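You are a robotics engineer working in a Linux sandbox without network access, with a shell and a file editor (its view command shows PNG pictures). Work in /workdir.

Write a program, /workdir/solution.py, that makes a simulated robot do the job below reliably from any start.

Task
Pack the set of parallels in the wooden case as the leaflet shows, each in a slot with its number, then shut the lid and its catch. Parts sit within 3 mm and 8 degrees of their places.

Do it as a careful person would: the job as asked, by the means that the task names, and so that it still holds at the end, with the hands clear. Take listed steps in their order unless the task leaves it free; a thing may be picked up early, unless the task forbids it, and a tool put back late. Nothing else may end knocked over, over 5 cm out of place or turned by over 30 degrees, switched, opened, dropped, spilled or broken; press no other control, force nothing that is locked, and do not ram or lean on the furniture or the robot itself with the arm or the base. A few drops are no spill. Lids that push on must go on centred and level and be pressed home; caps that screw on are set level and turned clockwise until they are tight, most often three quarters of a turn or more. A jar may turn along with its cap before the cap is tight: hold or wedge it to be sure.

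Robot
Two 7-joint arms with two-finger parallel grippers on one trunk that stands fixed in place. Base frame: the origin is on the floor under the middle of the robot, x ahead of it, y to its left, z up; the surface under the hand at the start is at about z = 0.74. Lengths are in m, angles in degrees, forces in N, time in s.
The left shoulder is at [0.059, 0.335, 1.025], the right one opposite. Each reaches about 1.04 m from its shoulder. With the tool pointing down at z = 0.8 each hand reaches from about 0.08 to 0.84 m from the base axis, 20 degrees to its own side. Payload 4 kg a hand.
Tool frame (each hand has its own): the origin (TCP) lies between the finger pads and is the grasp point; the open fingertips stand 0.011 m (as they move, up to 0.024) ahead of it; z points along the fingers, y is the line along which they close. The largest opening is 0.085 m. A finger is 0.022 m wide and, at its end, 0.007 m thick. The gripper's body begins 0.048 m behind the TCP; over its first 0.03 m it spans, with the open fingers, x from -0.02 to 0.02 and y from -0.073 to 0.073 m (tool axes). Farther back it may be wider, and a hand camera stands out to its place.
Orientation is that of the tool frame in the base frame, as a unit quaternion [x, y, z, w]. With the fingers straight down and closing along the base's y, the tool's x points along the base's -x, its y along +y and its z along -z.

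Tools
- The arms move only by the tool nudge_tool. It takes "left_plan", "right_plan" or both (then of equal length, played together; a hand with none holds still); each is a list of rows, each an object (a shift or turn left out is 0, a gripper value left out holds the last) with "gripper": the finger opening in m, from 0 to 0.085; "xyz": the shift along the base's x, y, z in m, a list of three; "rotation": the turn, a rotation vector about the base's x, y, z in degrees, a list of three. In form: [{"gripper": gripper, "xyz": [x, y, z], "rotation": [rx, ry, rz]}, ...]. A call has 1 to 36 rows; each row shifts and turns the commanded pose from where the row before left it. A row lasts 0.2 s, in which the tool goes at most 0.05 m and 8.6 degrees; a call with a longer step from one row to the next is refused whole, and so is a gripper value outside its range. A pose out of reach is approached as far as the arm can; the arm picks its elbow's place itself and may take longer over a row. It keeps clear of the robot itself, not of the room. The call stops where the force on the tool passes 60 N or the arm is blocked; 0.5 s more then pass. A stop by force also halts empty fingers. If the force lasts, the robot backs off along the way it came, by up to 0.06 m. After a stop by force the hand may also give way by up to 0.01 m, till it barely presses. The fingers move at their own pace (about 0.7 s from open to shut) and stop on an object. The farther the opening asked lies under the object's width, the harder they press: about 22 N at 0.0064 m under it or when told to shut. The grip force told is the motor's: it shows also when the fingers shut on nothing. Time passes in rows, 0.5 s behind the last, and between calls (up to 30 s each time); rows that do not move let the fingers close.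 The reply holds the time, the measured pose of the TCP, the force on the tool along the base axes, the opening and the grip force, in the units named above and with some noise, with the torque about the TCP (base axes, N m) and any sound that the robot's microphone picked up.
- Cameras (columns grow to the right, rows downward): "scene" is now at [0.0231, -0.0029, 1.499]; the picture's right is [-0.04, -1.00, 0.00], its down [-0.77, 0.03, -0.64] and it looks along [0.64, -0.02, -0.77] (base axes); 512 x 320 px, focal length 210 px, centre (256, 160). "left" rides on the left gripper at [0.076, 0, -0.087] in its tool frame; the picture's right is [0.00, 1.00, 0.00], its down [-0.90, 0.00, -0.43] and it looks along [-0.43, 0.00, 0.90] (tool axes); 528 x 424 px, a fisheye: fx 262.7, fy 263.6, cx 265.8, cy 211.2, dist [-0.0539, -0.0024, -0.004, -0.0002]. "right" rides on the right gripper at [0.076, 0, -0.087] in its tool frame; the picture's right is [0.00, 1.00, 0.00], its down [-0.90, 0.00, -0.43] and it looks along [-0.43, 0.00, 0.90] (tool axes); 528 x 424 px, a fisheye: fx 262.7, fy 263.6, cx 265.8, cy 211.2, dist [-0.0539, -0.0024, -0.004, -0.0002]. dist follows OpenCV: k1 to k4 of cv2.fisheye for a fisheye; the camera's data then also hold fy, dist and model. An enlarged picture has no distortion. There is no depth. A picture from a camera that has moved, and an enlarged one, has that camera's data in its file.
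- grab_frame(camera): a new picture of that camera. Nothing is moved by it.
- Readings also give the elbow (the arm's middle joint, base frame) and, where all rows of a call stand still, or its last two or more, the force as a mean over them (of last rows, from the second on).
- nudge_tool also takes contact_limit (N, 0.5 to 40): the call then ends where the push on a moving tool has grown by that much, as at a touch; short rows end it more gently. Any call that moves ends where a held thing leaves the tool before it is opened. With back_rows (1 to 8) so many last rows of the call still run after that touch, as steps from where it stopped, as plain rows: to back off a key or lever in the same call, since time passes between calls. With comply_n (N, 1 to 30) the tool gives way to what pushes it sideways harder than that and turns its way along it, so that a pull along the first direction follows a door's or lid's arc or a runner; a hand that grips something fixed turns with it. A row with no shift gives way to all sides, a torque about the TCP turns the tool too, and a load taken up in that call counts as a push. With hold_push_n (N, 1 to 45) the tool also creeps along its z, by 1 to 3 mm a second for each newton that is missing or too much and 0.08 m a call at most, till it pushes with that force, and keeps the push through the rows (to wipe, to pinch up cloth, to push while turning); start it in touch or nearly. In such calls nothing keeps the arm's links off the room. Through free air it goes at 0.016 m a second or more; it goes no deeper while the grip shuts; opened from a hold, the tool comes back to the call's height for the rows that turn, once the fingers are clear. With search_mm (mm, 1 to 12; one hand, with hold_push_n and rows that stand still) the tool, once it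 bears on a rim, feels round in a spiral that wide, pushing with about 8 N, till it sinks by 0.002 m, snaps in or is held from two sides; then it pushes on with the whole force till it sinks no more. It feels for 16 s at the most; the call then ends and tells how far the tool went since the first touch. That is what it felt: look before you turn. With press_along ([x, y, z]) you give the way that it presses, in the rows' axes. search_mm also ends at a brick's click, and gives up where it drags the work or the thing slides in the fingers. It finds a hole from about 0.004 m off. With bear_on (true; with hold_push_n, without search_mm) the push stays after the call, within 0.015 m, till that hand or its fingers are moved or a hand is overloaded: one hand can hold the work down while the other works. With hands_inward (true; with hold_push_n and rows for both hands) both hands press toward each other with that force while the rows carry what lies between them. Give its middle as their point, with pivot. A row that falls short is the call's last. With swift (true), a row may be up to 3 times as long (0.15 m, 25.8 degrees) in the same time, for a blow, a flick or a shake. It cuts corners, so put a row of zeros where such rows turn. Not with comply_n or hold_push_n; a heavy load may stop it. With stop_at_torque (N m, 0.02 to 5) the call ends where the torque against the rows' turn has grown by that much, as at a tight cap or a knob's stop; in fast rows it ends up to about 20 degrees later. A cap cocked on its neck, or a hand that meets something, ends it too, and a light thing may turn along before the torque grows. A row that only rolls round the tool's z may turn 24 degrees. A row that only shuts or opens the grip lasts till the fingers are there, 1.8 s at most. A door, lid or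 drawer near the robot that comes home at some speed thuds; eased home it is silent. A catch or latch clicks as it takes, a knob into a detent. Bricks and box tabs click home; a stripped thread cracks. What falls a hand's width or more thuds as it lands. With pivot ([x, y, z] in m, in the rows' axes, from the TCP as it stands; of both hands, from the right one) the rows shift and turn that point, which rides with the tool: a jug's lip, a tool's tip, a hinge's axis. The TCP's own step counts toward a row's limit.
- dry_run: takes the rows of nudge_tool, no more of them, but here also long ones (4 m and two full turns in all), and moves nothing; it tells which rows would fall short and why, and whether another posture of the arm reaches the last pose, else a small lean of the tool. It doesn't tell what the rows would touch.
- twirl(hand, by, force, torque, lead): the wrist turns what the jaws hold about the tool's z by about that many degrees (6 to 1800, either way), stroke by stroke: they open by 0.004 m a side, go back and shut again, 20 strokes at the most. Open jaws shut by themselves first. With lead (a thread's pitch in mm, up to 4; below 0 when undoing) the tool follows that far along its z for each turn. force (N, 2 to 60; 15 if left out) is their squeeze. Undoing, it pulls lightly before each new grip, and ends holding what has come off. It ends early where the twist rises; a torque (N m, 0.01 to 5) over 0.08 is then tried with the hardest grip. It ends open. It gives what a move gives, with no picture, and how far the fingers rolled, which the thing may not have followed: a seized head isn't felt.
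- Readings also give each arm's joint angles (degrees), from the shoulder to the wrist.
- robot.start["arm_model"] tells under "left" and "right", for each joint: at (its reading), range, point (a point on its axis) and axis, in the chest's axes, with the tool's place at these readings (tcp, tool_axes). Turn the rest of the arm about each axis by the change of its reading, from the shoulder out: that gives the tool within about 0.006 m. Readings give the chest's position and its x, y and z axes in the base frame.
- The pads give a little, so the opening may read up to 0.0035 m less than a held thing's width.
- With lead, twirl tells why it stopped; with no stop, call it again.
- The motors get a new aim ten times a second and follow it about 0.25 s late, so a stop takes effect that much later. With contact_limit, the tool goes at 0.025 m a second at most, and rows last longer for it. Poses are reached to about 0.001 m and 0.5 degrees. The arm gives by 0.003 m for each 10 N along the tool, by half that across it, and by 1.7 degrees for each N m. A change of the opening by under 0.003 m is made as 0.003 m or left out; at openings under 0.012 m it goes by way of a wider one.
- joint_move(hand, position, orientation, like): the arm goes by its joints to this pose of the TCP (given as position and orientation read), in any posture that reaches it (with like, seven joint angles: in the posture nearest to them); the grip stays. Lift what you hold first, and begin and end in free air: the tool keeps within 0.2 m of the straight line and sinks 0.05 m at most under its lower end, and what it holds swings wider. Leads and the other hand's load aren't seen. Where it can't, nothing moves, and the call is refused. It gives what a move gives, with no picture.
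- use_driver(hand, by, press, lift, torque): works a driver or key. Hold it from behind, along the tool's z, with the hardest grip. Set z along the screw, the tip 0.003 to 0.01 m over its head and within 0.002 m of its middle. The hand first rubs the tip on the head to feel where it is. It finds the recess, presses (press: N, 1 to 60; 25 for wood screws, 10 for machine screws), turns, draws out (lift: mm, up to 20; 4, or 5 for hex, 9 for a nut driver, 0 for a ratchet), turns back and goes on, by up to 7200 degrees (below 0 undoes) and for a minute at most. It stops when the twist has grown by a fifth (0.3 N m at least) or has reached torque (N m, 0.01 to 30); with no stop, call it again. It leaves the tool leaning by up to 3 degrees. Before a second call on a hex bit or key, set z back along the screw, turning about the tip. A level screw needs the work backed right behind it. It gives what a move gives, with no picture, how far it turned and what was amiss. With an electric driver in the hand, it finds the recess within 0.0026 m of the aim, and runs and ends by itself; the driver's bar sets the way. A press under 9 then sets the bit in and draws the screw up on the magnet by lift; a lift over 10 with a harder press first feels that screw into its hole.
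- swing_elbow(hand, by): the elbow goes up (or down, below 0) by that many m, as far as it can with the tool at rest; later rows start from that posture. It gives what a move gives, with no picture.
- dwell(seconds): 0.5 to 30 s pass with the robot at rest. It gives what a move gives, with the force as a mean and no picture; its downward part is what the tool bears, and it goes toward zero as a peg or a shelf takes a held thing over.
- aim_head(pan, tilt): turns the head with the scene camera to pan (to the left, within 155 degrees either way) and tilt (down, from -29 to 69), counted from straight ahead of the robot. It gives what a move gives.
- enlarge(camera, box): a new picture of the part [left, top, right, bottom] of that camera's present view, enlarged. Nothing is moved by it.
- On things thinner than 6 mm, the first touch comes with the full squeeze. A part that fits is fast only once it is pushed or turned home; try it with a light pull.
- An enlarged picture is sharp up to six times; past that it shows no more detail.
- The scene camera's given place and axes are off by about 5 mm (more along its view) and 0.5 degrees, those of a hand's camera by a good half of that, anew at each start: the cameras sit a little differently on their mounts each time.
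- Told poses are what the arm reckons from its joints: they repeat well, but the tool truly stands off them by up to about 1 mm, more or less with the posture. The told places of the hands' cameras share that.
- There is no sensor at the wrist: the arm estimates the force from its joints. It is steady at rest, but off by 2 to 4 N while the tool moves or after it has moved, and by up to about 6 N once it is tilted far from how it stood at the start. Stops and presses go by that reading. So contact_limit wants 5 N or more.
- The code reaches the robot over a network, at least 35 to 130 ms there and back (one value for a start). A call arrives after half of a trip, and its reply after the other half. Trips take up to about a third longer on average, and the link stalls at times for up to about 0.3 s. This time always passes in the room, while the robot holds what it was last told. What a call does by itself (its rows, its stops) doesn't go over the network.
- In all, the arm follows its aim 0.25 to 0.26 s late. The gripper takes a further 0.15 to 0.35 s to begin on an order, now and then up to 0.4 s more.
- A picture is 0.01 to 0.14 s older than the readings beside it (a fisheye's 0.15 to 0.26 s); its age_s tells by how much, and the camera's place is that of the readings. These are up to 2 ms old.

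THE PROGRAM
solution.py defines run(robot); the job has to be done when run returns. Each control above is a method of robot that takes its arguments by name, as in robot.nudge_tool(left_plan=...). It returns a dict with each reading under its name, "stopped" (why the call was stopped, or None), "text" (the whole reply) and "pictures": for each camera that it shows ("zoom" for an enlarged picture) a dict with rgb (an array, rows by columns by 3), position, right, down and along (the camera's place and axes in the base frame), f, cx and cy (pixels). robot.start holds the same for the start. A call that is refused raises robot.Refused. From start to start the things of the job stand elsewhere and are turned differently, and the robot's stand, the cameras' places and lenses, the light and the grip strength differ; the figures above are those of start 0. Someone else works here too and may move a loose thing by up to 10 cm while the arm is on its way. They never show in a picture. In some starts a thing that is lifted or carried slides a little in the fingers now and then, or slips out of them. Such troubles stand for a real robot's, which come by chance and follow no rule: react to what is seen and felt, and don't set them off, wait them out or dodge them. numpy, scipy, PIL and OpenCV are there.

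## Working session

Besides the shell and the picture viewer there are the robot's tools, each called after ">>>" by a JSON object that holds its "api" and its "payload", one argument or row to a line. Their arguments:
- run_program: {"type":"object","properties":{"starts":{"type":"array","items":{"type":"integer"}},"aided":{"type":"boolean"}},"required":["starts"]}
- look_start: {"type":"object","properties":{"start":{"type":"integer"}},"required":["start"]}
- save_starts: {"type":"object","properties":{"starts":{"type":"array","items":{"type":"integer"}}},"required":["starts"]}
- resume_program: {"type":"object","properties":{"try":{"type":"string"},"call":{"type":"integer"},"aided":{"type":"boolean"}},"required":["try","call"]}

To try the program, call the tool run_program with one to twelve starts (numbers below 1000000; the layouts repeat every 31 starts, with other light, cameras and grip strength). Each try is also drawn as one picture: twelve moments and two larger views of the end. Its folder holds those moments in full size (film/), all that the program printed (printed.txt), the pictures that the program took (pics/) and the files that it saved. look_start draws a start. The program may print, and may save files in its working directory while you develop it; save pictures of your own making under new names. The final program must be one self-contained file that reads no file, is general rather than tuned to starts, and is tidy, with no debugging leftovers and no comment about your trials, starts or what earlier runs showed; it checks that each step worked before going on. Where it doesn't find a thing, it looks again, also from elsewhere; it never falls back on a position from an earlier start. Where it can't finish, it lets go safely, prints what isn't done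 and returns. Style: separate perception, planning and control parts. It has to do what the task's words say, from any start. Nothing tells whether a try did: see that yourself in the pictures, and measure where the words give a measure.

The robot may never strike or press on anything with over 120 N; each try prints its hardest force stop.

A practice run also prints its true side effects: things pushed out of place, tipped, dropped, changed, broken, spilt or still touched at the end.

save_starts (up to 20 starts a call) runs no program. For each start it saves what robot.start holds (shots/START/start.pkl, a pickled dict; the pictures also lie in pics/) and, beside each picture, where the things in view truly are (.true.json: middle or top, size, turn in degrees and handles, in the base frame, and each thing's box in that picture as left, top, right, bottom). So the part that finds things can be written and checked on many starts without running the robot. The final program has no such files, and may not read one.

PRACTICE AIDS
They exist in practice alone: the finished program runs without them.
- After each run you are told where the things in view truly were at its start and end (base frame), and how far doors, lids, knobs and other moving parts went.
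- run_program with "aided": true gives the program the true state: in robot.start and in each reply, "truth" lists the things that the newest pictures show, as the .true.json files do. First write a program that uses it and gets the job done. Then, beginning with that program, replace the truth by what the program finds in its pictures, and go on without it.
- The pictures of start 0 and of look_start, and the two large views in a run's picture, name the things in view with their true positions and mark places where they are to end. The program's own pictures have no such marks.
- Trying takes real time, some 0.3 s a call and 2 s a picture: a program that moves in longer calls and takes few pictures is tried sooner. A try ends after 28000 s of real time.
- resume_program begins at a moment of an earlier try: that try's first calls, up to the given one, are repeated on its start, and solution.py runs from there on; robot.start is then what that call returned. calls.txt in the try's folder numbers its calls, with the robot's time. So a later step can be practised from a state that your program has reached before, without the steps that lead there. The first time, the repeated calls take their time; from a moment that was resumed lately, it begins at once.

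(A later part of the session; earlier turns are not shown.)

```bash
cd /workdir; cat src/12_see_parts*
```

```text
# ---- the bench and the loose parts ----------------------------------------------------
def blobs(mask, least):
    count, labels, stats, _ = cv2.connectedComponentsWithStats(mask.astype(np.uint8))
    return [labels == k for k in range(1, count) if stats[k, cv2.CC_STAT_AREA] >= least]


def footprint(points):
    """The least level rectangle around some points: its frame, length and width."""
    middle, spans, angle = cv2.minAreaRect(points[:, :2].astype(np.float32))
    yaw = wrap((angle + (90 if spans[0] < spans[1] else 0)) * DEG, np.pi)
    return Frame.level(*middle, points[0, 2], yaw), max(spans), min(spans)


def blanked(view, image, boxes):
    """A copy of an image of a view, with zeros where the boxes and the fingers show."""
    image = image.copy()
    for box in list(boxes) + view.fingers:
        pixels = np.clip(view.project(box.points(0.03)), -2000, 2000).astype(np.int32)
        cv2.fillConvexPoly(image, cv2.convexHull(pixels), 0)
    return image


class BenchMap:
    """A picture laid flat on the bench, without the parts of it that some boxes take up."""

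    def __init__(self, view, screens):
        self.view = view
        self.patch = Patch(Frame.level(0.67, 0.0, TABLE_Z), (0.42, 0.66), 1.5 * MM)
        rgb = view.colours(self.patch.points)
        clear = blanked(view, np.ones(view.rgb.shape[:2], np.float32), screens)
        self.seen = (view.sample(clear, self.patch.points) > 0.5) & (rgb.max(axis=-1) > 45)
        self.red, self.blue = np.moveaxis(cv2.blur(hues(rgb), (2, 2)) - view.tint, -1, 0)
        self.green = self.seen & (np.hypot(self.red, self.blue) < 0.13)
        self.light = brightness(rgb) - np.median(brightness(rgb)[self.green])

    def racks(self):
        """The blue racks on the green, each with a mark for how well it shows."""
        blue = ~spread(~spread(self.seen & (self.blue > 0.45), 8), 8)
        for blob in blobs(blue, 4000):
            top = self.view.at_height(self.patch.points[blob], TABLE_Z + RACK_SIZE[2])
            frame, length, width = footprint(top)
            miss = abs(length - RACK_SIZE[0]) + abs(width - RACK_SIZE[1])
            around = spread(blob, 10) & ~spread(blob, 4) & self.seen & (self.blue < 0.4)
            if miss < 0.06 and self.green[around].sum() > 0.4 * around.sum():
                sight = frame.p - self.view.camera.p
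                yield 1 - 10 * miss + 0.3 * np.linalg.norm(sight[:2]) / sight[2], frame

    def top(self):
        """Points of the bench that show green."""
        return self.patch.points[~spread(~self.green, 4)][:, :2]

    def leaflet(self, bench):
        """The two ends of the foot of the leaflet, where it stands on the bench, or None."""
        paper = self.seen & (self.light > 0.25) & (np.hypot(self.red - 0.35, self.blue - 0.08) < 0.2)
        paper &= bench.distance(self.patch.points) < 0
        paper = ~spread(~spread(spread(~spread(~paper, 3), 3), 6), 6)
        sheets = blobs(paper, 2500)
        if not sheets:
            return None
        points = self.patch.points[max(sheets, key=np.sum)]
        foot = points[points[:, 0] < points[:, 0].min() + 0.03]
        return foot.min(axis=0), foot.max(axis=0)


def block_outline(size, eye):
    """The edges of a block that an eye sees; the face that looks at it counts the most."""
    half, faces = np.array(size) / 2, []
    for axis, sign in itertools.product(range(3), (1, -1)):
        spans = np.delete(np.diag(half), axis, axis=0)
        centre = sign * half[axis] * np.eye(3)[axis] - half[2] * UP
        sight = unit(eye - centre)
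        u, v = spans - np.outer(spans @ sight, sight)
        breadth = 2 * np.linalg.norm(np.cross(u, v)) / max(np.linalg.norm(u), np.linalg.norm(v))
        if sign * sight[axis] > 0 and breadth > 1.5 * MM:
            faces.append((sign * sight[axis], sides(centre + rectangle(1, 1)[:, :2] @ spans)))
    lines = {}
    for rank, (_, edges) in enumerate(sorted(faces, key=lambda face: -face[0])):
        for a, b in edges:
            lines.setdefault(tuple((a + b).round(6)), trace([(a, b)], 4 if rank else 12))
    return np.vstack(list(lines.values()))


def bottle_outline(height, eye):
    """The rims and the flanks of the oil bottle that an eye sees."""
    cap, body = BOTTLE.top[0] / 2, BOTTLE.size[0] / 2
    outward = np.array([heading(a * DEG) for a in range(0, 360, 15)])
    parts = []
    for radius, depth, whole in ((cap, 0, eye[2] > 0), (cap, CAP_HEIGHT, False),
                                 (body, BOTTLE_SHOULDER, eye[2] > 0), (body, height, eye[2] < -height)):
        rim = np.stack([radius * outward - depth * UP, np.cross(UP, outward)], axis=1)
        parts.append(rim[whole | (outward @ eye > radius)])
    if np.linalg.norm(eye[:2]) > 0.3 * np.linalg.norm(eye):
        across = unit(np.cross(UP, eye))
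        parts.append(trace([(s * r * across - a * UP, s * r * across - b * UP) for s in (1, -1)
                            for r, a, b in ((cap, 0, CAP_HEIGHT), (body, BOTTLE_SHOULDER, height))], 5))
    return np.vstack(parts)


def fit_part(views, kind, frame, freedom, screens=(), sunk=0.0):
    """A part's frame near the given one, and how clearly it shows there, from 0 to 1.

    The freedom counts in level axes, x heading the way of the part's.
    """
    level, height = Frame.level(*frame.p, frame.yaw), kind.height - sunk
    tilt, eyes = level.inverse() @ frame, [frame.local(view.camera.p) for view in views]
    outlines = [bottle_outline(height, eye) if kind.is_round
                else block_outline((*kind.size[:2], height), eye) for eye in eyes]
    fitted, support = fit_outline(views, [o @ tilt.R.T for o in outlines], level, freedom, screens)
    return fitted @ tilt, support.mean()


def fit_held(view, kind, frame):
    """The frame of a part in the fingers: as it was gripped, slid down or, seldom, turned."""
    fits, pitch = [], 1.2 if kind.is_round else 0.15
    for drop, freedom, doubt in ((0, leeway(0.8, 0.4, 0.3, 0, pitch, 0.2), 0.0),
                                 (5, leeway(0.8, 0.4, 1.4, 0, pitch, 0.2), 0.04),
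                                 (3, leeway(2.0, 0.4, 2.5, 0, 3.0, 0.2), 0.1)):
        fitted, clear = fit_part([view], kind, frame.shifted(-drop * MM * UP), freedom)
        fits.append((clear - doubt, fitted))
    log('  held', [(round(c, 2), show(frame.inverse() @ f)) for c, f in fits])
    clear, fitted = max(fits, key=lambda fit: fit[0])
    return fitted if clear > 0.3 else frame


def find_at_seat(view, kind, seat, screens):
    """The seat if a part shows in it; its frame if it rests on the rim; None if it is not there."""
    lying = [(seat, 0.6), (seat.shifted(RECESS_DEPTH * UP), 1.5)]
    for end in () if kind.is_round else (-1, 1):
        foot = seat([end * kind.size[0] / 2, 0.0, -kind.height])
        tilted = seat.turned(end * RECESS_DEPTH / kind.size[0] * seat.R[:, 1], foot)
        lying.append((tilted.shifted(-end * 3 * MM * seat.R[:, 0]), 2.0))
    fits = [fit_part([view], kind, frame, leeway(along, 0.7, 0.3, 0, 0.1, 0.3), screens, RECESS_DEPTH)
            for frame, along in lying]
    log('  seated', np.round([fit[1] for fit in fits], 2), show(seat.inverse() @ fits[0][0]))
    frame, clear = max([(seat, fits[0][1])] + fits[1:], key=lambda fit: fit[1])
    return frame if clear > 0.3 else None


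def find_parallels(view, rack):
    """For each parallel that stands across a rack, its frame and clearness if of each size."""
    kind, step = PARALLELS[34], 0.5 * MM
    around = Frame.level(*rack.p[:2], RACK_FLOOR_Z + kind.height, rack.yaw + np.pi / 2)
    fine = Patch(around, np.array(kind.top) / 2 + 4 * MM, step)
    pattern = np.float32((np.abs(fine.xy) < np.array(kind.top) / 2).all(axis=-1))
    places = Patch(around, (12 * MM, RACK_SIZE[0] / 2 + 10 * MM), step)
    flat = view.colours(Patch(around, (fine.count + places.count) * step, step).points).mean(axis=-1)
    scores = cv2.matchTemplate(flat, cv2.GaussianBlur(pattern, (0, 0), 1.0), cv2.TM_CCOEFF_NORMED)
    outline, found = trace(sides(rectangle(*np.array(kind.top) / 2)), 12), []
    while scores.max() > 0.45:
        _, (column, row) = peak(scores)
        scores[max(int(row) - 20, 0):int(row) + 21] = 0
        fits = []
        for kind in PARALLELS.values():
            top = Frame(view.at_height(places.point(column, row), RACK_FLOOR_Z + kind.height), around.R)
            frame, support = fit_outline([view], [outline], top, leeway(2, 0.6, 0, 0, 0, 0.7))
            fits.append((frame, support.mean()))
        if max(clear for _, clear in fits) > 0.45:
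            found.append(fits)
    return found


def name_parallels(found):
    """The parts that best explain such fits, with at most a pair of each size."""
    clear = np.array([[clear for _, clear in fits] for fits in found]).reshape(-1, len(SIZES))
    rows, columns = linear_sum_assignment(np.repeat(clear, 2, axis=1), maximize=True)
    return [Part(PARALLELS[SIZES[k]], found[row][k][0]) for row, k in zip(rows, columns // 2)]


# ---- searching for a part that may lie anyhow -----------------------------------------
def sightings(view, kind, top, screens):
    """Points of the bench where a wide picture has the colour of a kind, with the areas."""
    patch = Patch(Frame(np.r_[top.frame.p[:2], TABLE_Z + 10 * MM]), top.half[:2] - 15 * MM, 1.5 * MM)
    mask = view.sample(blanked(view, view.mask(kind.colours), screens), patch.points) > 0.5
    for blob in blobs(spread(mask, 3), 100):
        solid = blob & ~spread(~mask, 1)
        if solid.sum() > 5:
            yield patch.points[solid].mean(axis=0), (blob & mask).sum() * patch.step ** 2


def frame_along(origin, x):
    """A frame with a given x axis and a level y axis."""
    y = unit(np.cross(UP, x) + 1e-9)
    return Frame(origin, np.array([x, y, np.cross(x, y)]).T)


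def gaps(points, boxes):
    return np.min([box.distance(points) for box in boxes], axis=0)


def block_edges(half, step):
    """Points along the twelve edges of a block, and for each the axis along which it runs."""
    points, runs = [], []
    for run, signs in itertools.product(range(3), itertools.product((-1, 1), repeat=2)):
        ticks = np.linspace(-1, 1, int(2 * half[run] / step) + 2)[1:-1]
        points += [np.insert(np.array(signs, float), run, tick) * half for tick in ticks]
        runs += [run] * len(ticks)
    return np.array(points), np.array(runs)


class Clues:
    """An enlarged picture, with what the known things hide in it and which edges they explain."""

    def __init__(self, view, fixtures, parts):
        self.view, size = view, np.array(view.rgb.shape[1::-1])
        grid = np.dstack(np.meshgrid(*[np.arange(1, count, 3) for count in size]))
        rays = unit(np.dstack([(grid - view.centre) / view.focal, np.ones(grid.shape[:2])])) @ view.camera.R.T
        boxes = [part.box() for part in parts]
        depth = np.min([box.entry(view.camera.p, rays) for box in fixtures + boxes + view.fingers], axis=0)
        self.depth = cv2.resize(np.float32(np.minimum(depth, 2)), size, interpolation=cv2.INTER_NEAREST)
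        known = np.zeros(size[::-1], bool)
        for box in boxes:
            points = box.frame(block_edges(box.half, MM)[0])
            columns, rows = view.project(points[self.open(points[None])[0]]).round().clip(0, size - 1).astype(int).T
            known[rows, columns] = True
        self.fresh = np.float32(1 - 0.85 * spread(known, 3))

    def open(self, points):
        """Whether no known thing hides the points."""
        return np.linalg.norm(points - self.view.camera.p, axis=-1) < self.view.sample(self.depth, points) + 3 * MM

    def edges(self, points, along):
        """How clearly edges show at the points, and how much that tells."""
        return self.view.edges(points, along), self.open(points) * self.view.sample(self.fresh, points)


def free_edges(clues, length, colours, solids):
    """Frames on edges of a length and colour that no known thing explains, x along them."""
    ends = []
    for a, b in itertools.combinations([clue.view for clue in clues], 2):
        normals = unit(np.cross(b.lines[:, 0], b.lines[:, 1]))
        depths = normals @ (b.camera.p - a.camera.p) / (a.lines @ normals.T)
        ends.append((a.camera.p + a.lines[:, :, None] * depths[..., None]).swapaxes(1, 2).reshape(-1, 2, 3))
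    ends = np.vstack(ends)
    middles, spans = ends.mean(axis=1), ends[:, 1] - ends[:, 0]
    sizes = np.linalg.norm(spans, axis=1)
    likely = (np.abs(middles[:, 2] - TABLE_Z - 0.055) < 0.055) & (sizes > 0.25 * length) & (sizes < 1.1 * length)
    likely[likely] = gaps(middles[likely], solids) > 0.5 * MM
    if not likely.any():
        return []
    middles, ways = middles[likely, None][:30000], unit(spans[likely, None])[:30000]
    points = middles + ways * np.linspace(-length, length, 81)[:, None]
    clear, weight = np.array([clue.edges(points, ways) for clue in clues]).swapaxes(0, 1)
    clear *= [clue.view.sample(np.float32(spread(clue.view.mask(colours), 3)), points) for clue in clues]
    support = ((clear * weight).sum(axis=0) + 0.1) / (weight.sum(axis=0) + 1)
    scores = sliding_window_view(support, 45, axis=1) @ np.r_[-2, -2, np.ones(41), -2, -2] / 41
    frames = []
    for k in np.argsort(-scores.max(axis=1))[:600]:
        middle, way = points[k, scores[k].argmax() + 22], ways[k, 0]
        tips = middle + np.outer([-0.5, 0.5], length * way)
        if len(frames) < 24 and all(np.abs(frame.local(tips) * [0.04, 1, 1]).max() > 2.5 * MM for frame in frames):
            frames.append(frame_along(middle, way))
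    return frames


def rate_blocks(clues, kind, frames):
    """How much blocks at some frames explain of the pictures.

    Steel faces that look up are bright and plain, with clear edges; the others mirror the bench.
    """
    half = np.array(kind.size) / 2
    axes = np.array([frame.R for frame in frames])
    middles = np.array([frame.p for frame in frames]) - half[2] * axes[:, :, 2]
    local, runs = block_edges(half, 5 * MM)
    normals = np.sign(local) * (1 - np.eye(3)[runs])
    inner = np.array(list(itertools.product(np.linspace(-0.9, 0.9, 10), (-1, 1), (-0.65, -0.2, 0.2, 0.65)))) * half
    total = 0.0
    for clue in clues:
        eyes = np.einsum('ni,nij->nj', clue.view.camera.p - middles, axes)[:, None]
        facing = normals * unit(eyes - local)
        expected = 0.12 + 0.3 * np.clip(normals * axes[:, None, 2] * (facing > 0), 0, 1).max(axis=-1)
        clear, weight = clue.edges(middles[:, None] + local @ axes.transpose(0, 2, 1), axes[:, :, runs].swapaxes(1, 2))
        total = total + ((clear - expected) * weight * np.clip(facing.max(axis=-1) / 0.25, 0, 1)).sum(axis=1)
        points, side = middles[:, None] + inner @ axes.transpose(0, 2, 1), np.sign(inner[:, 1])
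        weight = clue.open(points) * np.clip(side * axes[:, 2:, 1], 0, 1) * (side * unit(eyes)[..., 1] > 0.25)
        clear = np.maximum(*[clue.view.edges(points, axes[:, None, :, run]) for run in (0, 2)])
        total = total - (clear * weight).sum(axis=1)
    return total / len(clues) / 40


def resting_frames(edge, run, kind, solids, floors):
    """Frames in which a block rests on known things, with an edge along one of its axes there."""
    half, order = np.array(kind.size) / 2, np.roll(np.arange(3), run)
    axes = np.vstack([edge.R @ turn(np.outer(np.arange(0, 360, 3) * DEG, [1, 0, 0]))[:, :, order]] * 2)
    middles = edge.p - np.einsum('nij,nj->ni', axes, np.repeat([[0, 1, 1], [0, -1, 1]], 120, axis=0)[:, order] * half)
    points = middles[:, None] + Box(Frame(np.zeros(3)), half).points(12 * MM) @ axes.transpose(0, 2, 1)
    under, around = [gaps(points, boxes[:1] + [box for box in boxes if box.distance(edge.p) < 0.11]).min(axis=1)
                     for boxes in (floors, solids)]
    rests = (under > -2.5 * MM) & (around < 4 * MM)
    return [Frame(middle + half[2] * R[:, 2], R) for middle, R in zip(middles[rests], axes[rests])]


def nudged_frames(part):
    """Frames in which an upright part may be after a knock: slid along or tipped sideways."""
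    foot = part.frame(-part.kind.height * UP)
    return [part.frame.turned(roll * DEG * part.frame.R[:, 0], foot).shifted(slide * MM * part.frame.R[:, 0])
            for roll in np.arange(-24, 24.1, 1.5) for slide in range(-20, 21, 4)]


def bottle_guesses(views, near, screens):
    """Frames in which the pictures may show the oil bottle, by its red cap and amber body."""
    def carve(colours, middle, half):
        masks = [blanked(view, view.mask(colours), screens) for view in views]
        patch = Patch(Frame(np.r_[middle[:2], TABLE_Z]), (half, half), 1.5 * MM)
        points = patch.points + np.arange(0, 0.09, 1.5 * MM)[:, None, None, None] * UP
        flat = points.reshape(-1, points.shape[2], 3)
        votes = np.sum([view.sample(mask, flat) > 0.5 for view, mask in zip(views, masks)], axis=0)
        return points, votes.reshape(points.shape[:3])

    points, votes = carve(('cap', 'stone'), near, 0.12)
    fill = uniform_filter(votes ** 2.0, 7) - uniform_filter(votes ** 2.0, 21)
    if fill.max() < 1:
        return []
    cap = points[np.unravel_index(fill.argmax(), fill.shape)]
    cap = points[(np.linalg.norm(points - cap, axis=-1) < 12 * MM) & (votes == votes.max())].mean(axis=0)
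    points, votes = carve(('oil',), cap, 0.04)
    body = points[(np.linalg.norm(points - cap, axis=-1) < 40 * MM) & (votes >= max(votes.max(), 2))]
    ways = [UP] + ([unit(cap - body.mean(axis=0)), unit((cap - body.mean(axis=0)) * [1, 1, 0])] if len(body) else [])
    return [frame_along(cap + CAP_HEIGHT / 2 * way, way) @ Frame(np.zeros(3), turn([0.0, np.pi / 2, 0.0]))
            for way in ways]


def flipped(kind, frame):
    return frame @ Frame(-kind.height * UP, turn([np.pi, 0.0, 0.0]))


def ink_under_top(views, kind, frame):
    """How much print shows where a parallel has its number, just under its top."""
    ink = []
    for view in views:
        face = np.array([0.0, np.sign(frame.local(view.camera.p)[1]) * kind.size[1] / 2, -5 * MM])
        patch = Patch(frame @ Frame(face, turn([np.pi / 2, 0.0, 0.0])), (7 * MM, 1.5 * MM), 0.25 * MM)
        ink.append(brightness(view.colours(patch.points)).std())
    return np.median(ink)


def settled(kind, frame):
    """The frame made level and set on the floor under it, as far as it nearly is so."""
    corners, axis = kind.box(frame).points(), np.abs(frame.R[2]).argmax()
    tilt = np.cross(frame.R[:, axis] * np.sign(frame.R[2, axis]), UP)
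    level = frame.turned(tilt, corners.mean(axis=0))
    if np.linalg.norm(kind.box(level).points() - corners, axis=1).max() > 2 * MM:
        return frame
    rises = FLOORS - kind.box(level).points()[:, 2].min()
    rise = rises[np.abs(rises).argmin()]
    return level.shifted(rise * UP) if abs(rise) < 2 * MM else level


def colour_share(views, kind, frame, screens):
    """How much of a block's uppermost face the pictures show, and in the block's colour."""
    half, axis = np.array(kind.size) / 2, np.abs(frame.R[2]).argmax()
    out = np.eye(3)[axis]
    face = Box(kind.box(frame).frame @ Frame(np.sign(frame.R[2, axis]) * half * out), (half - MM) * (1 - out))
    points = face.points(4 * MM)[None]
    return np.mean([view.sample(view.mask(kind.colours), points) * view.shows(points, screens) for view in views])


def find_bottle(views, near, screens):
    """The frame of the oil bottle, however it lies, if some close pictures show it; or None."""
    fits = [fit_part(views, BOTTLE, guess, leeway(2, 2, 3, 6, 6, 6), screens)
            for guess in bottle_guesses(views, near, screens)]
    frame, clear = max(fits, key=lambda fit: fit[1], default=(None, 0.0))
    return settled(BOTTLE, frame) if clear > 0.33 else None


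def is_rightly_sized(clues, kind, frame):
    """Whether no parallel of the next size explains the pictures clearly better."""
    rivals = [rate_blocks(clues, other, [frame, frame @ Frame((other.height - kind.height) * UP)]).max()
              for other in PARALLELS.values() if 0 < abs(other.height - kind.height) < 5 * MM]
    return kind is STONE or max(rivals) < rate_blocks(clues, kind, [frame])[0] + 0.03


def seem_moved(views, bench):
    """The loose blocks whose places some close pictures show, but not the blocks themselves."""
    clues = [Clues(view, bench.furniture(), []) for view in views]
    return [part for part in bench.loose() if not part.kind.is_round
            and sum(view.shows(part.frame.p, bench.screens(without=part), 40) for view in views) > 1
            and rate_blocks(clues, part.kind, [part.frame])[0] < 0.12]


def find_block(views, bench):
    """A block that the bench lacks and some close pictures show, and how well; or None."""
    solids, floors, screens = bench.boxes(), bench.boxes(sunk=RECESS_DEPTH), bench.screens()
    clues = [Clues(view, bench.furniture(), bench.parts) for view in views]
    edges, guesses, fits = cache(partial(free_edges, clues, solids=solids)), [], []
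    for kind in bench.missing()[:4]:
        groups = [(0.0, resting_frames(edge, run, kind, solids, floors))
                  for run in ((0,) if kind is STONE else (0, 2)) for edge in edges(kind.size[run], kind.colours)]
        groups += [(0.1, nudged_frames(part)) for part in bench.former
                   if part.kind is kind and any(view.shows(part.frame.p) for view in views)]
        for bonus, frames in groups:
            rates = rate_blocks(clues, kind, frames) if frames else np.zeros(1)
            if rates.max() > 0.02:
                guesses.append((rates.max() + bonus, bonus, kind, frames[rates.argmax()]))
    for _, bonus, kind, guess in sorted(guesses, key=lambda guess: -guess[0])[:6]:
        frame = settled(kind, fit_part(views, kind, guess, leeway(2, 0.6, 0.6, 2, 0.7, 0.5), screens)[0])
        rate = rate_blocks(clues, kind, [frame])[0]
        log('  guess', kind.name, round(_, 2), round(rate, 2), kind.box(frame).frame.p.round(3), frame.R[2].round(2), round(float(colour_share(views, kind, frame, screens)), 2), is_rightly_sized(clues, kind, frame))
        if rate > 0.15 and colour_share(views, kind, frame, screens) > 0.25 and is_rightly_sized(clues, kind, frame):
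            fits.append((rate + bonus + 0.04 * (np.abs(frame.R[2]).max() > 0.9999), kind, frame))
    if not fits:
        return None
    rate, kind, frame = max(fits, key=lambda fit: fit[0])
    ways, lying = (frame, flipped(kind, frame)), kind is not STONE and abs(frame.R[2, 2]) < 0.9
    return Part(kind, max(ways, key=lambda way: ink_under_top(views, kind, way) if lying else way.R[2, 2])), rate
```

```bash
cd /workdir; cat src/20_plan.py
```

```text
# ======================================================================================
# Planning
# ======================================================================================
# A pose is [x, y, z, yaw, lean x, lean y]: the TCP, the way the camera stands out from an
# upright tool, and the way and angle by which the fingers then swing out of the vertical.
FINGERS_DOWN = np.diag([1.0, -1.0, -1.0])
CLEARANCE, TRUNK_ROOM = 20 * MM, 0.15


def pose_axes(poses):
    poses = np.atleast_2d(poses)
    zero = np.zeros(len(poses))
    lean = turn(np.c_[poses[:, 5], -poses[:, 4], zero])
    return lean @ turn(np.c_[zero, zero, poses[:, 3]]) @ FINGERS_DOWN


def pose_frame(pose):
    return Frame(np.array(pose[:3]), pose_axes(pose)[0])


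def frame_pose(frame, near_yaw):
    along = frame.R[:, 2]
    lean = along[:2] / np.sinc(np.arccos(np.clip(-along[2], -1, 1)) / np.pi)
    yaw = azimuth(turn([-lean[1], lean[0], 0.0]) @ frame.R[:, 0])
    return np.r_[frame.p, near_yaw + wrap(yaw - near_yaw), lean]


def pose_distance(a, b):
    d = np.asarray(b) - a
    return (np.linalg.norm(d[..., :3], axis=-1) + 0.06 * np.abs(d[..., 3])
            + 0.15 * np.linalg.norm(d[..., 4:], axis=-1))


def between(a, b, step=0.012):
    return np.linspace(a, b, int(pose_distance(a, b) / step) + 2)


def lid_boxes(case, angle):
    """The hollow lid and, last, the hasp that stands out from its front."""
    lid, x, y, z = lid_frame(case, angle), CASE_HALF[0], -LID_LENGTH, LID_DEPTH
    spans = [([-x, y, z - LID_WALL], [x, 0, z]), ([-x, y, 0], [x, y + LID_WALL, z]),
             ([-x, -LID_WALL, 0], [x, 0, z]), ([-x, y, 0], [LID_WALL - x, 0, z]),
             ([x - LID_WALL, y, 0], [x, 0, z]),
             ([-HASP_WIDTH / 2, y - HASP_LENGTH - 3 * MM, 8 * MM], [HASP_WIDTH / 2, y, 30 * MM])]
    return [Box.spanning(lid, low, high) for low, high in spans]


def hand_balls(opening):
    """The gripper, its camera and the wrist as balls [x, y, z, radius] in the tool's frame."""
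    g, tip = opening / 2 / MM, tip_reach(opening) / MM
    balls = []
    for s in (-1, 1):
        for x in (-7.5, 0, 7.5):
            balls += [[x, s * (g + 3.5), tip - z, 3.5] for z in (3.5, 12, 22, 33)]
        balls += [[0, s * (g + 6), tip - z, 8] for z in (13, 23, 33)]
        knuckle = np.array([50 + 0.25 * g, -71 - 0.3 * g])
        for t in np.linspace(0, 1, 6):
            y, z = (1 - t) * np.array([g + 10, tip - 48]) + t * knuckle
            balls += [[x, s * y, z, 12] for x in (-6, 6)]
        balls += [[x, s * (8 + 0.4 * g), -45, 10] for x in (-10, 10)]
        balls += [[50, s * y, -160, 22] for y in (10, 30)]
    balls += [[0, 0, -z, 41] for z in (90, 115, 135)]
    balls += [[0, 0, -z, 48] for z in (170, 200, 230, 260, 290, 315)]
    balls += [[84, 0, -100, 21], [60, 0, -118, 14]]
    return np.array(balls) * MM


def ways_out(tools, distances):
    """Shifts that draw each tool off what it has between its fingers, as steeply as can be."""
    across = np.array([tool.R[:, 1] for tool in tools])
    return unit(UP + 1e-9 - across * across[:, 2:])[:, None] * np.array(distances)[:, None]


class Reach:
    """Where one arm can put its tool, with the elbow held up, and what it would touch there."""

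    def __init__(self, shoulder):
        self.shoulder = np.array(shoulder)

    def outward(self, point):
        return azimuth(np.asarray(point)[..., :3] - self.shoulder)

    def pose(self, frame):
        return frame_pose(frame, self.outward(frame.p))

    def joints(self, poses, axes):
        wrist = poses[:, :3] - WRIST_TO_TCP * axes[:, :, 2]
        span = np.linalg.norm(wrist - self.shoulder, axis=1, keepdims=True)
        along = (wrist - self.shoulder) / span
        foot = np.minimum((UPPER_ARM ** 2 - FOREARM ** 2 + span ** 2) / (2 * span), UPPER_ARM)
        rise = np.sqrt(UPPER_ARM ** 2 - foot ** 2)
        return self.shoulder + foot * along + rise * unit(UP - along * along[:, 2:]), wrist

    def slack(self, poses):
        """The least room to a joint's end; 1 is ample, and below 0 is too near."""
        poses = np.atleast_2d(poses)
        axes = pose_axes(poses)
        elbow, wrist = self.joints(poses, axes)
        forearm = unit(wrist - elbow)
        x, y, z = np.einsum('ni,nij->jn', forearm, axes)
        bend, roll = np.arccos(np.clip(z, -1, 1)), np.arctan2(y, x)
        planes = unit(np.cross(forearm, [self.shoulder - elbow, axes[:, :, 2]]) + 1e-9)
        twist = np.arccos(np.clip(np.sum(planes[0] * planes[1], axis=1), -1, 1))
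        span = np.linalg.norm(wrist - self.shoulder, axis=1)
        wound = np.abs(poses[:, 3] - self.outward(wrist))
        return np.min([(0.724 - span) / 0.03, (span - 0.28) / 0.03,
                       (np.linalg.norm(wrist[:, :2], axis=1) - TRUNK_ROOM) / 0.03,
                       (112 * DEG - bend) / (10 * DEG), (bend - 15 * DEG) / (10 * DEG),
                       (125 * DEG - twist) / (20 * DEG), (160 * DEG - np.abs(roll)) / (20 * DEG),
                       (170 * DEG - wound) / (20 * DEG)], axis=0)

    def clearance(self, poses, balls, boxes):
        """The least distance of the hand's balls, and of the arm, from the boxes (to 40 mm)."""
        poses = np.atleast_2d(poses)
        axes = pose_axes(poses)
        elbow, wrist = self.joints(poses, axes)
        share = np.linspace(0, 1, 7)[:, None]
        hand = poses[:, None, :3] + balls[:, :3] @ axes.transpose(0, 2, 1)
        arm = np.concatenate([elbow[:, None] + share * (end - elbow)[:, None]
                              for end in (wrist, self.shoulder)], axis=1)
        least = np.full(len(poses), 40 * MM)
        for points, radii in ((hand, balls[:, 3]), (arm, np.full(arm.shape[1], 55 * MM))):
            middles = points.mean(axis=0)
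            sizes = np.linalg.norm(points - middles, axis=-1).max(axis=0) + radii
            for box in boxes:
                near = box.distance(middles) < sizes + 40 * MM
                if near.any():
                    gaps = box.distance(points[:, near]) - radii[near]
                    least = np.minimum(least, gaps.min(axis=1))
        return least

    def boxes(self, tool, opening):
        """The arm with its tool at a frame, as boxes for the other arm to keep clear of."""
        (elbow,), (wrist,) = self.joints(tool.p[None], tool.R[None])
        spans = np.array([[[-42, -72, -135], [42, 72, -80]], [[40, -22, -132], [106, 22, -78]],
                          [[-48, -52, -360], [73, 52, -135]]]) * MM
        limbs = [Box(frame_along((elbow + end) / 2, unit(end - elbow)),
                     np.array([np.linalg.norm(end - elbow) / 2, 0, 0]) + 55 * MM)
                 for end in (wrist, self.shoulder)]
        return finger_boxes(tool, opening) + [Box.spanning(tool, *span) for span in spans] + limbs

    def leaned(self, poses):
        """The poses, leaned away from the shoulder by as little more as the arm needs."""
        out = np.c_[0 * poses[:, :4], unit(poses[:, :2] - self.shoulder[:2])]
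        tries = poses + np.arange(0, 50, 5)[:, None, None] * DEG * out
        slack = self.slack(tries.reshape(-1, 6)).reshape(tries.shape[:2])
        return tries[np.minimum(slack, 0.4).argmax(axis=0), np.arange(len(poses))]


def lowest_clear(reach, poses, heights, balls, boxes):
    """The poses, each at the first of some heights at which it is clear and within reach."""
    found = []
    for height in heights:
        poses[:, 2] = TABLE_Z + height
        tries = reach.leaned(poses)
        usable = reach.slack(tries) > 0
        for first in range(0, len(tries), 40):
            usable[first:first + 40] &= reach.clearance(tries[first:first + 40], balls, boxes) > CLEARANCE + 3 * MM
        found.extend(tries[usable])
        poses = poses[~usable]
        if usable.all():
            break
    return found


def cheapest_way(nodes, cost, is_free):
    """The way from the first node to the second, or None; steps are checked only as needed."""
    lengths = pose_distance(nodes[:, None], nodes)
    near = lengths <= np.sort(lengths, axis=1)[:, :45][:, -1:]
    pairs = np.argwhere(near | near.T)
    graph = csr_array((cost(*nodes[pairs.T]) + 0.01, tuple(pairs.T)))
    for _ in range(400):
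        onward, path = dijkstra(graph, indices=1, return_predecessors=True)[1], [0]
        while path[-1] > 1 or len(path) == 1:
            path.append(onward[path[-1]])
        if path[-1] != 1:
            return None
        blocked = [(b, a) for a, b in zip(path, path[1:]) if not is_free(tuple(nodes[a]), tuple(nodes[b]))]
        if not blocked:
            return list(nodes[path])
        graph[tuple(np.transpose(blocked))] = np.inf
    return None


def find_route(reach, start, goal, balls, boxes, hazard=None):
    """Poses that lead from start to goal clear of the boxes, by a roadmap.

    A way's cost is its length, weighted by the hazard at its points if that is given.
    """
    ends = np.array([start, goal])
    room = np.minimum(reach.clearance(ends, balls, boxes) - 1.5 * MM, CLEARANCE)
    slack = np.minimum(reach.slack(ends) - 0.15, 0.0)

    @cache
    def is_free(a, b):
        poses = between(a, b)
        near = pose_distance(ends[:, None], poses[None])
        needed = np.minimum((room[:, None] + 0.12 * near).min(axis=0), CLEARANCE)
        least = np.minimum((slack[:, None] + 1.5 * near).min(axis=0), 0.0)
        return np.all(reach.slack(poses) >= least) and np.all(reach.clearance(poses, balls, boxes) >= needed)

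    def cost(a, b):
        weights = 1.0 if hazard is None else 1 + hazard(np.linspace(a, b, 9)[1::2, ..., :3]).mean(axis=0)
        return pose_distance(a, b) * weights

    def shortened(way):
        if len(way) < 2:
            return []
        sums = np.cumsum(cost(np.array(way[:-1]), np.array(way[1:])))
        k = next((k for k in range(len(way) - 1, 1, -1)
                  if cost(way[0], way[k]) < 1.1 * sums[k - 1] and is_free(tuple(way[0]), tuple(way[k]))), 1)
        return [way[k]] + shortened(way[k:])

    if is_free(tuple(start), tuple(goal)) and (hazard is None or pose_distance(start, goal) < 0.12):
        return [goal]
    backs = -pose_axes(ends)[:, :, 2]
    exits = [end + np.r_[length * way, 0, 0, 0] for length in (0.015, 0.035, 0.07, 0.14, 0.25)
             for end, way in zip([*ends, *ends], [UP, UP, *unit(backs + 0.01)])]
    exits += list(reach.leaned(np.array(exits) * [1, 1, 1, 1, 0, 0]))
    nodes = [start, goal] + [pose for pose, free in zip(exits, reach.clearance(exits, balls, boxes)) if free > min(room)]
    lowest, random = (balls[:, 2] + balls[:, 3]).max() + CLEARANCE, np.random.default_rng(1)
    low = [] if hazard is None else [(400, 0.1, (5, 20, 35, 60, 130, 240))]
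    for count, spread, heights in low + [(50, 0.1, (100, 180, 260)), (80, 0.15, (240, 320)), (150, 0.2, (60, 190, 330))] * 2:
        poses = start + random.uniform(-0.1, 1.1, (count, 1)).clip(0, 1) * (goal - start)
        poses[:, [0, 1, 3]] += random.normal(0, spread, (count, 3)) * [1.3, 0.6, 4]
        poses[:, 4:] *= random.uniform(-0.5, 1.5, (count, 1)).clip(0, 1)
        nodes += lowest_clear(reach, poses[np.lexsort((poses[:, 0], poses[:, 1] // 0.1))],
                              lowest + np.array(heights) * MM, balls, boxes)
        way = cheapest_way(np.array(nodes), cost, is_free)
        if way:
            return shortened(way)
    raise Trouble('no clear way for the arm')


def eyes_over(point, height):
    """Places for a camera about straight over a point, each with a cost."""
    return eyes_around(point, height, [np.zeros(3)]) + [
        (eye, cost + 0.08) for eye, cost in eyes_around(point, height, slant=0.25)]


def eyes_around(point, height, sides=None, slant=0.42):
    """Places for a camera that looks down on a point at a slant from some sides."""
    sides = [heading(a * DEG) for a in range(0, 360, 60)] if sides is None else sides
    return [(point + more * height * (UP + slant * side), 0.4 * (more - 1))
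            for side in sides for more in (1, 1.3, 1.7)]


def vantages(reach, now, points, eyes, balls, boxes, screens, yaws=None):
    """Poses from which the hand's camera looks down on the points, the handiest first."""
    out = reach.outward(points.mean(axis=0))
    yaws = out + np.arange(-150, 151, 30) * DEG if yaws is None else yaws
    marks = np.vstack([points, points.mean(axis=0) + 0.3 * (points - points.mean(axis=0))])
    hidden = [np.any([box.hides(eye, marks) for box in screens], axis=0) for eye, _ in eyes]
    eyes = [(eye, cost + lost.mean()) for (eye, cost), lost in zip(eyes, hidden) if lost[len(points):].mean() < 0.55]
    table = [np.r_[eye, out + wrap(yaw - out), lean * DEG * heading(out)[:2], cost + 0.003 * lean]
             for (eye, cost), yaw, lean in itertools.product(eyes, yaws, range(0, 41, 10))]
    if not table:
        return
    poses, costs = np.array(table)[:, :6], np.array(table)[:, 6]
    axes = pose_axes(poses)
    rays = unit((points[None] - poses[:, None, :3]) @ (axes @ CAMERA_AXES))
    shown = np.mean((rays[..., 2] > np.cos(52 * DEG)) & (np.abs(rays[..., 1] + 0.24) < 0.42), axis=1)
    poses[:, :3] -= axes @ CAMERA_PLACE
    costs = costs + 0.3 * pose_distance(now, poses) + 0.5 * (1 - shown)
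    usable = np.flatnonzero((reach.slack(poses) > 0.2) & (shown > 0.6))
    for k in usable[np.argsort(costs[usable])]:
        if reach.clearance(poses[k], balls, boxes)[0] > CLEARANCE:
            yield poses[k]
```

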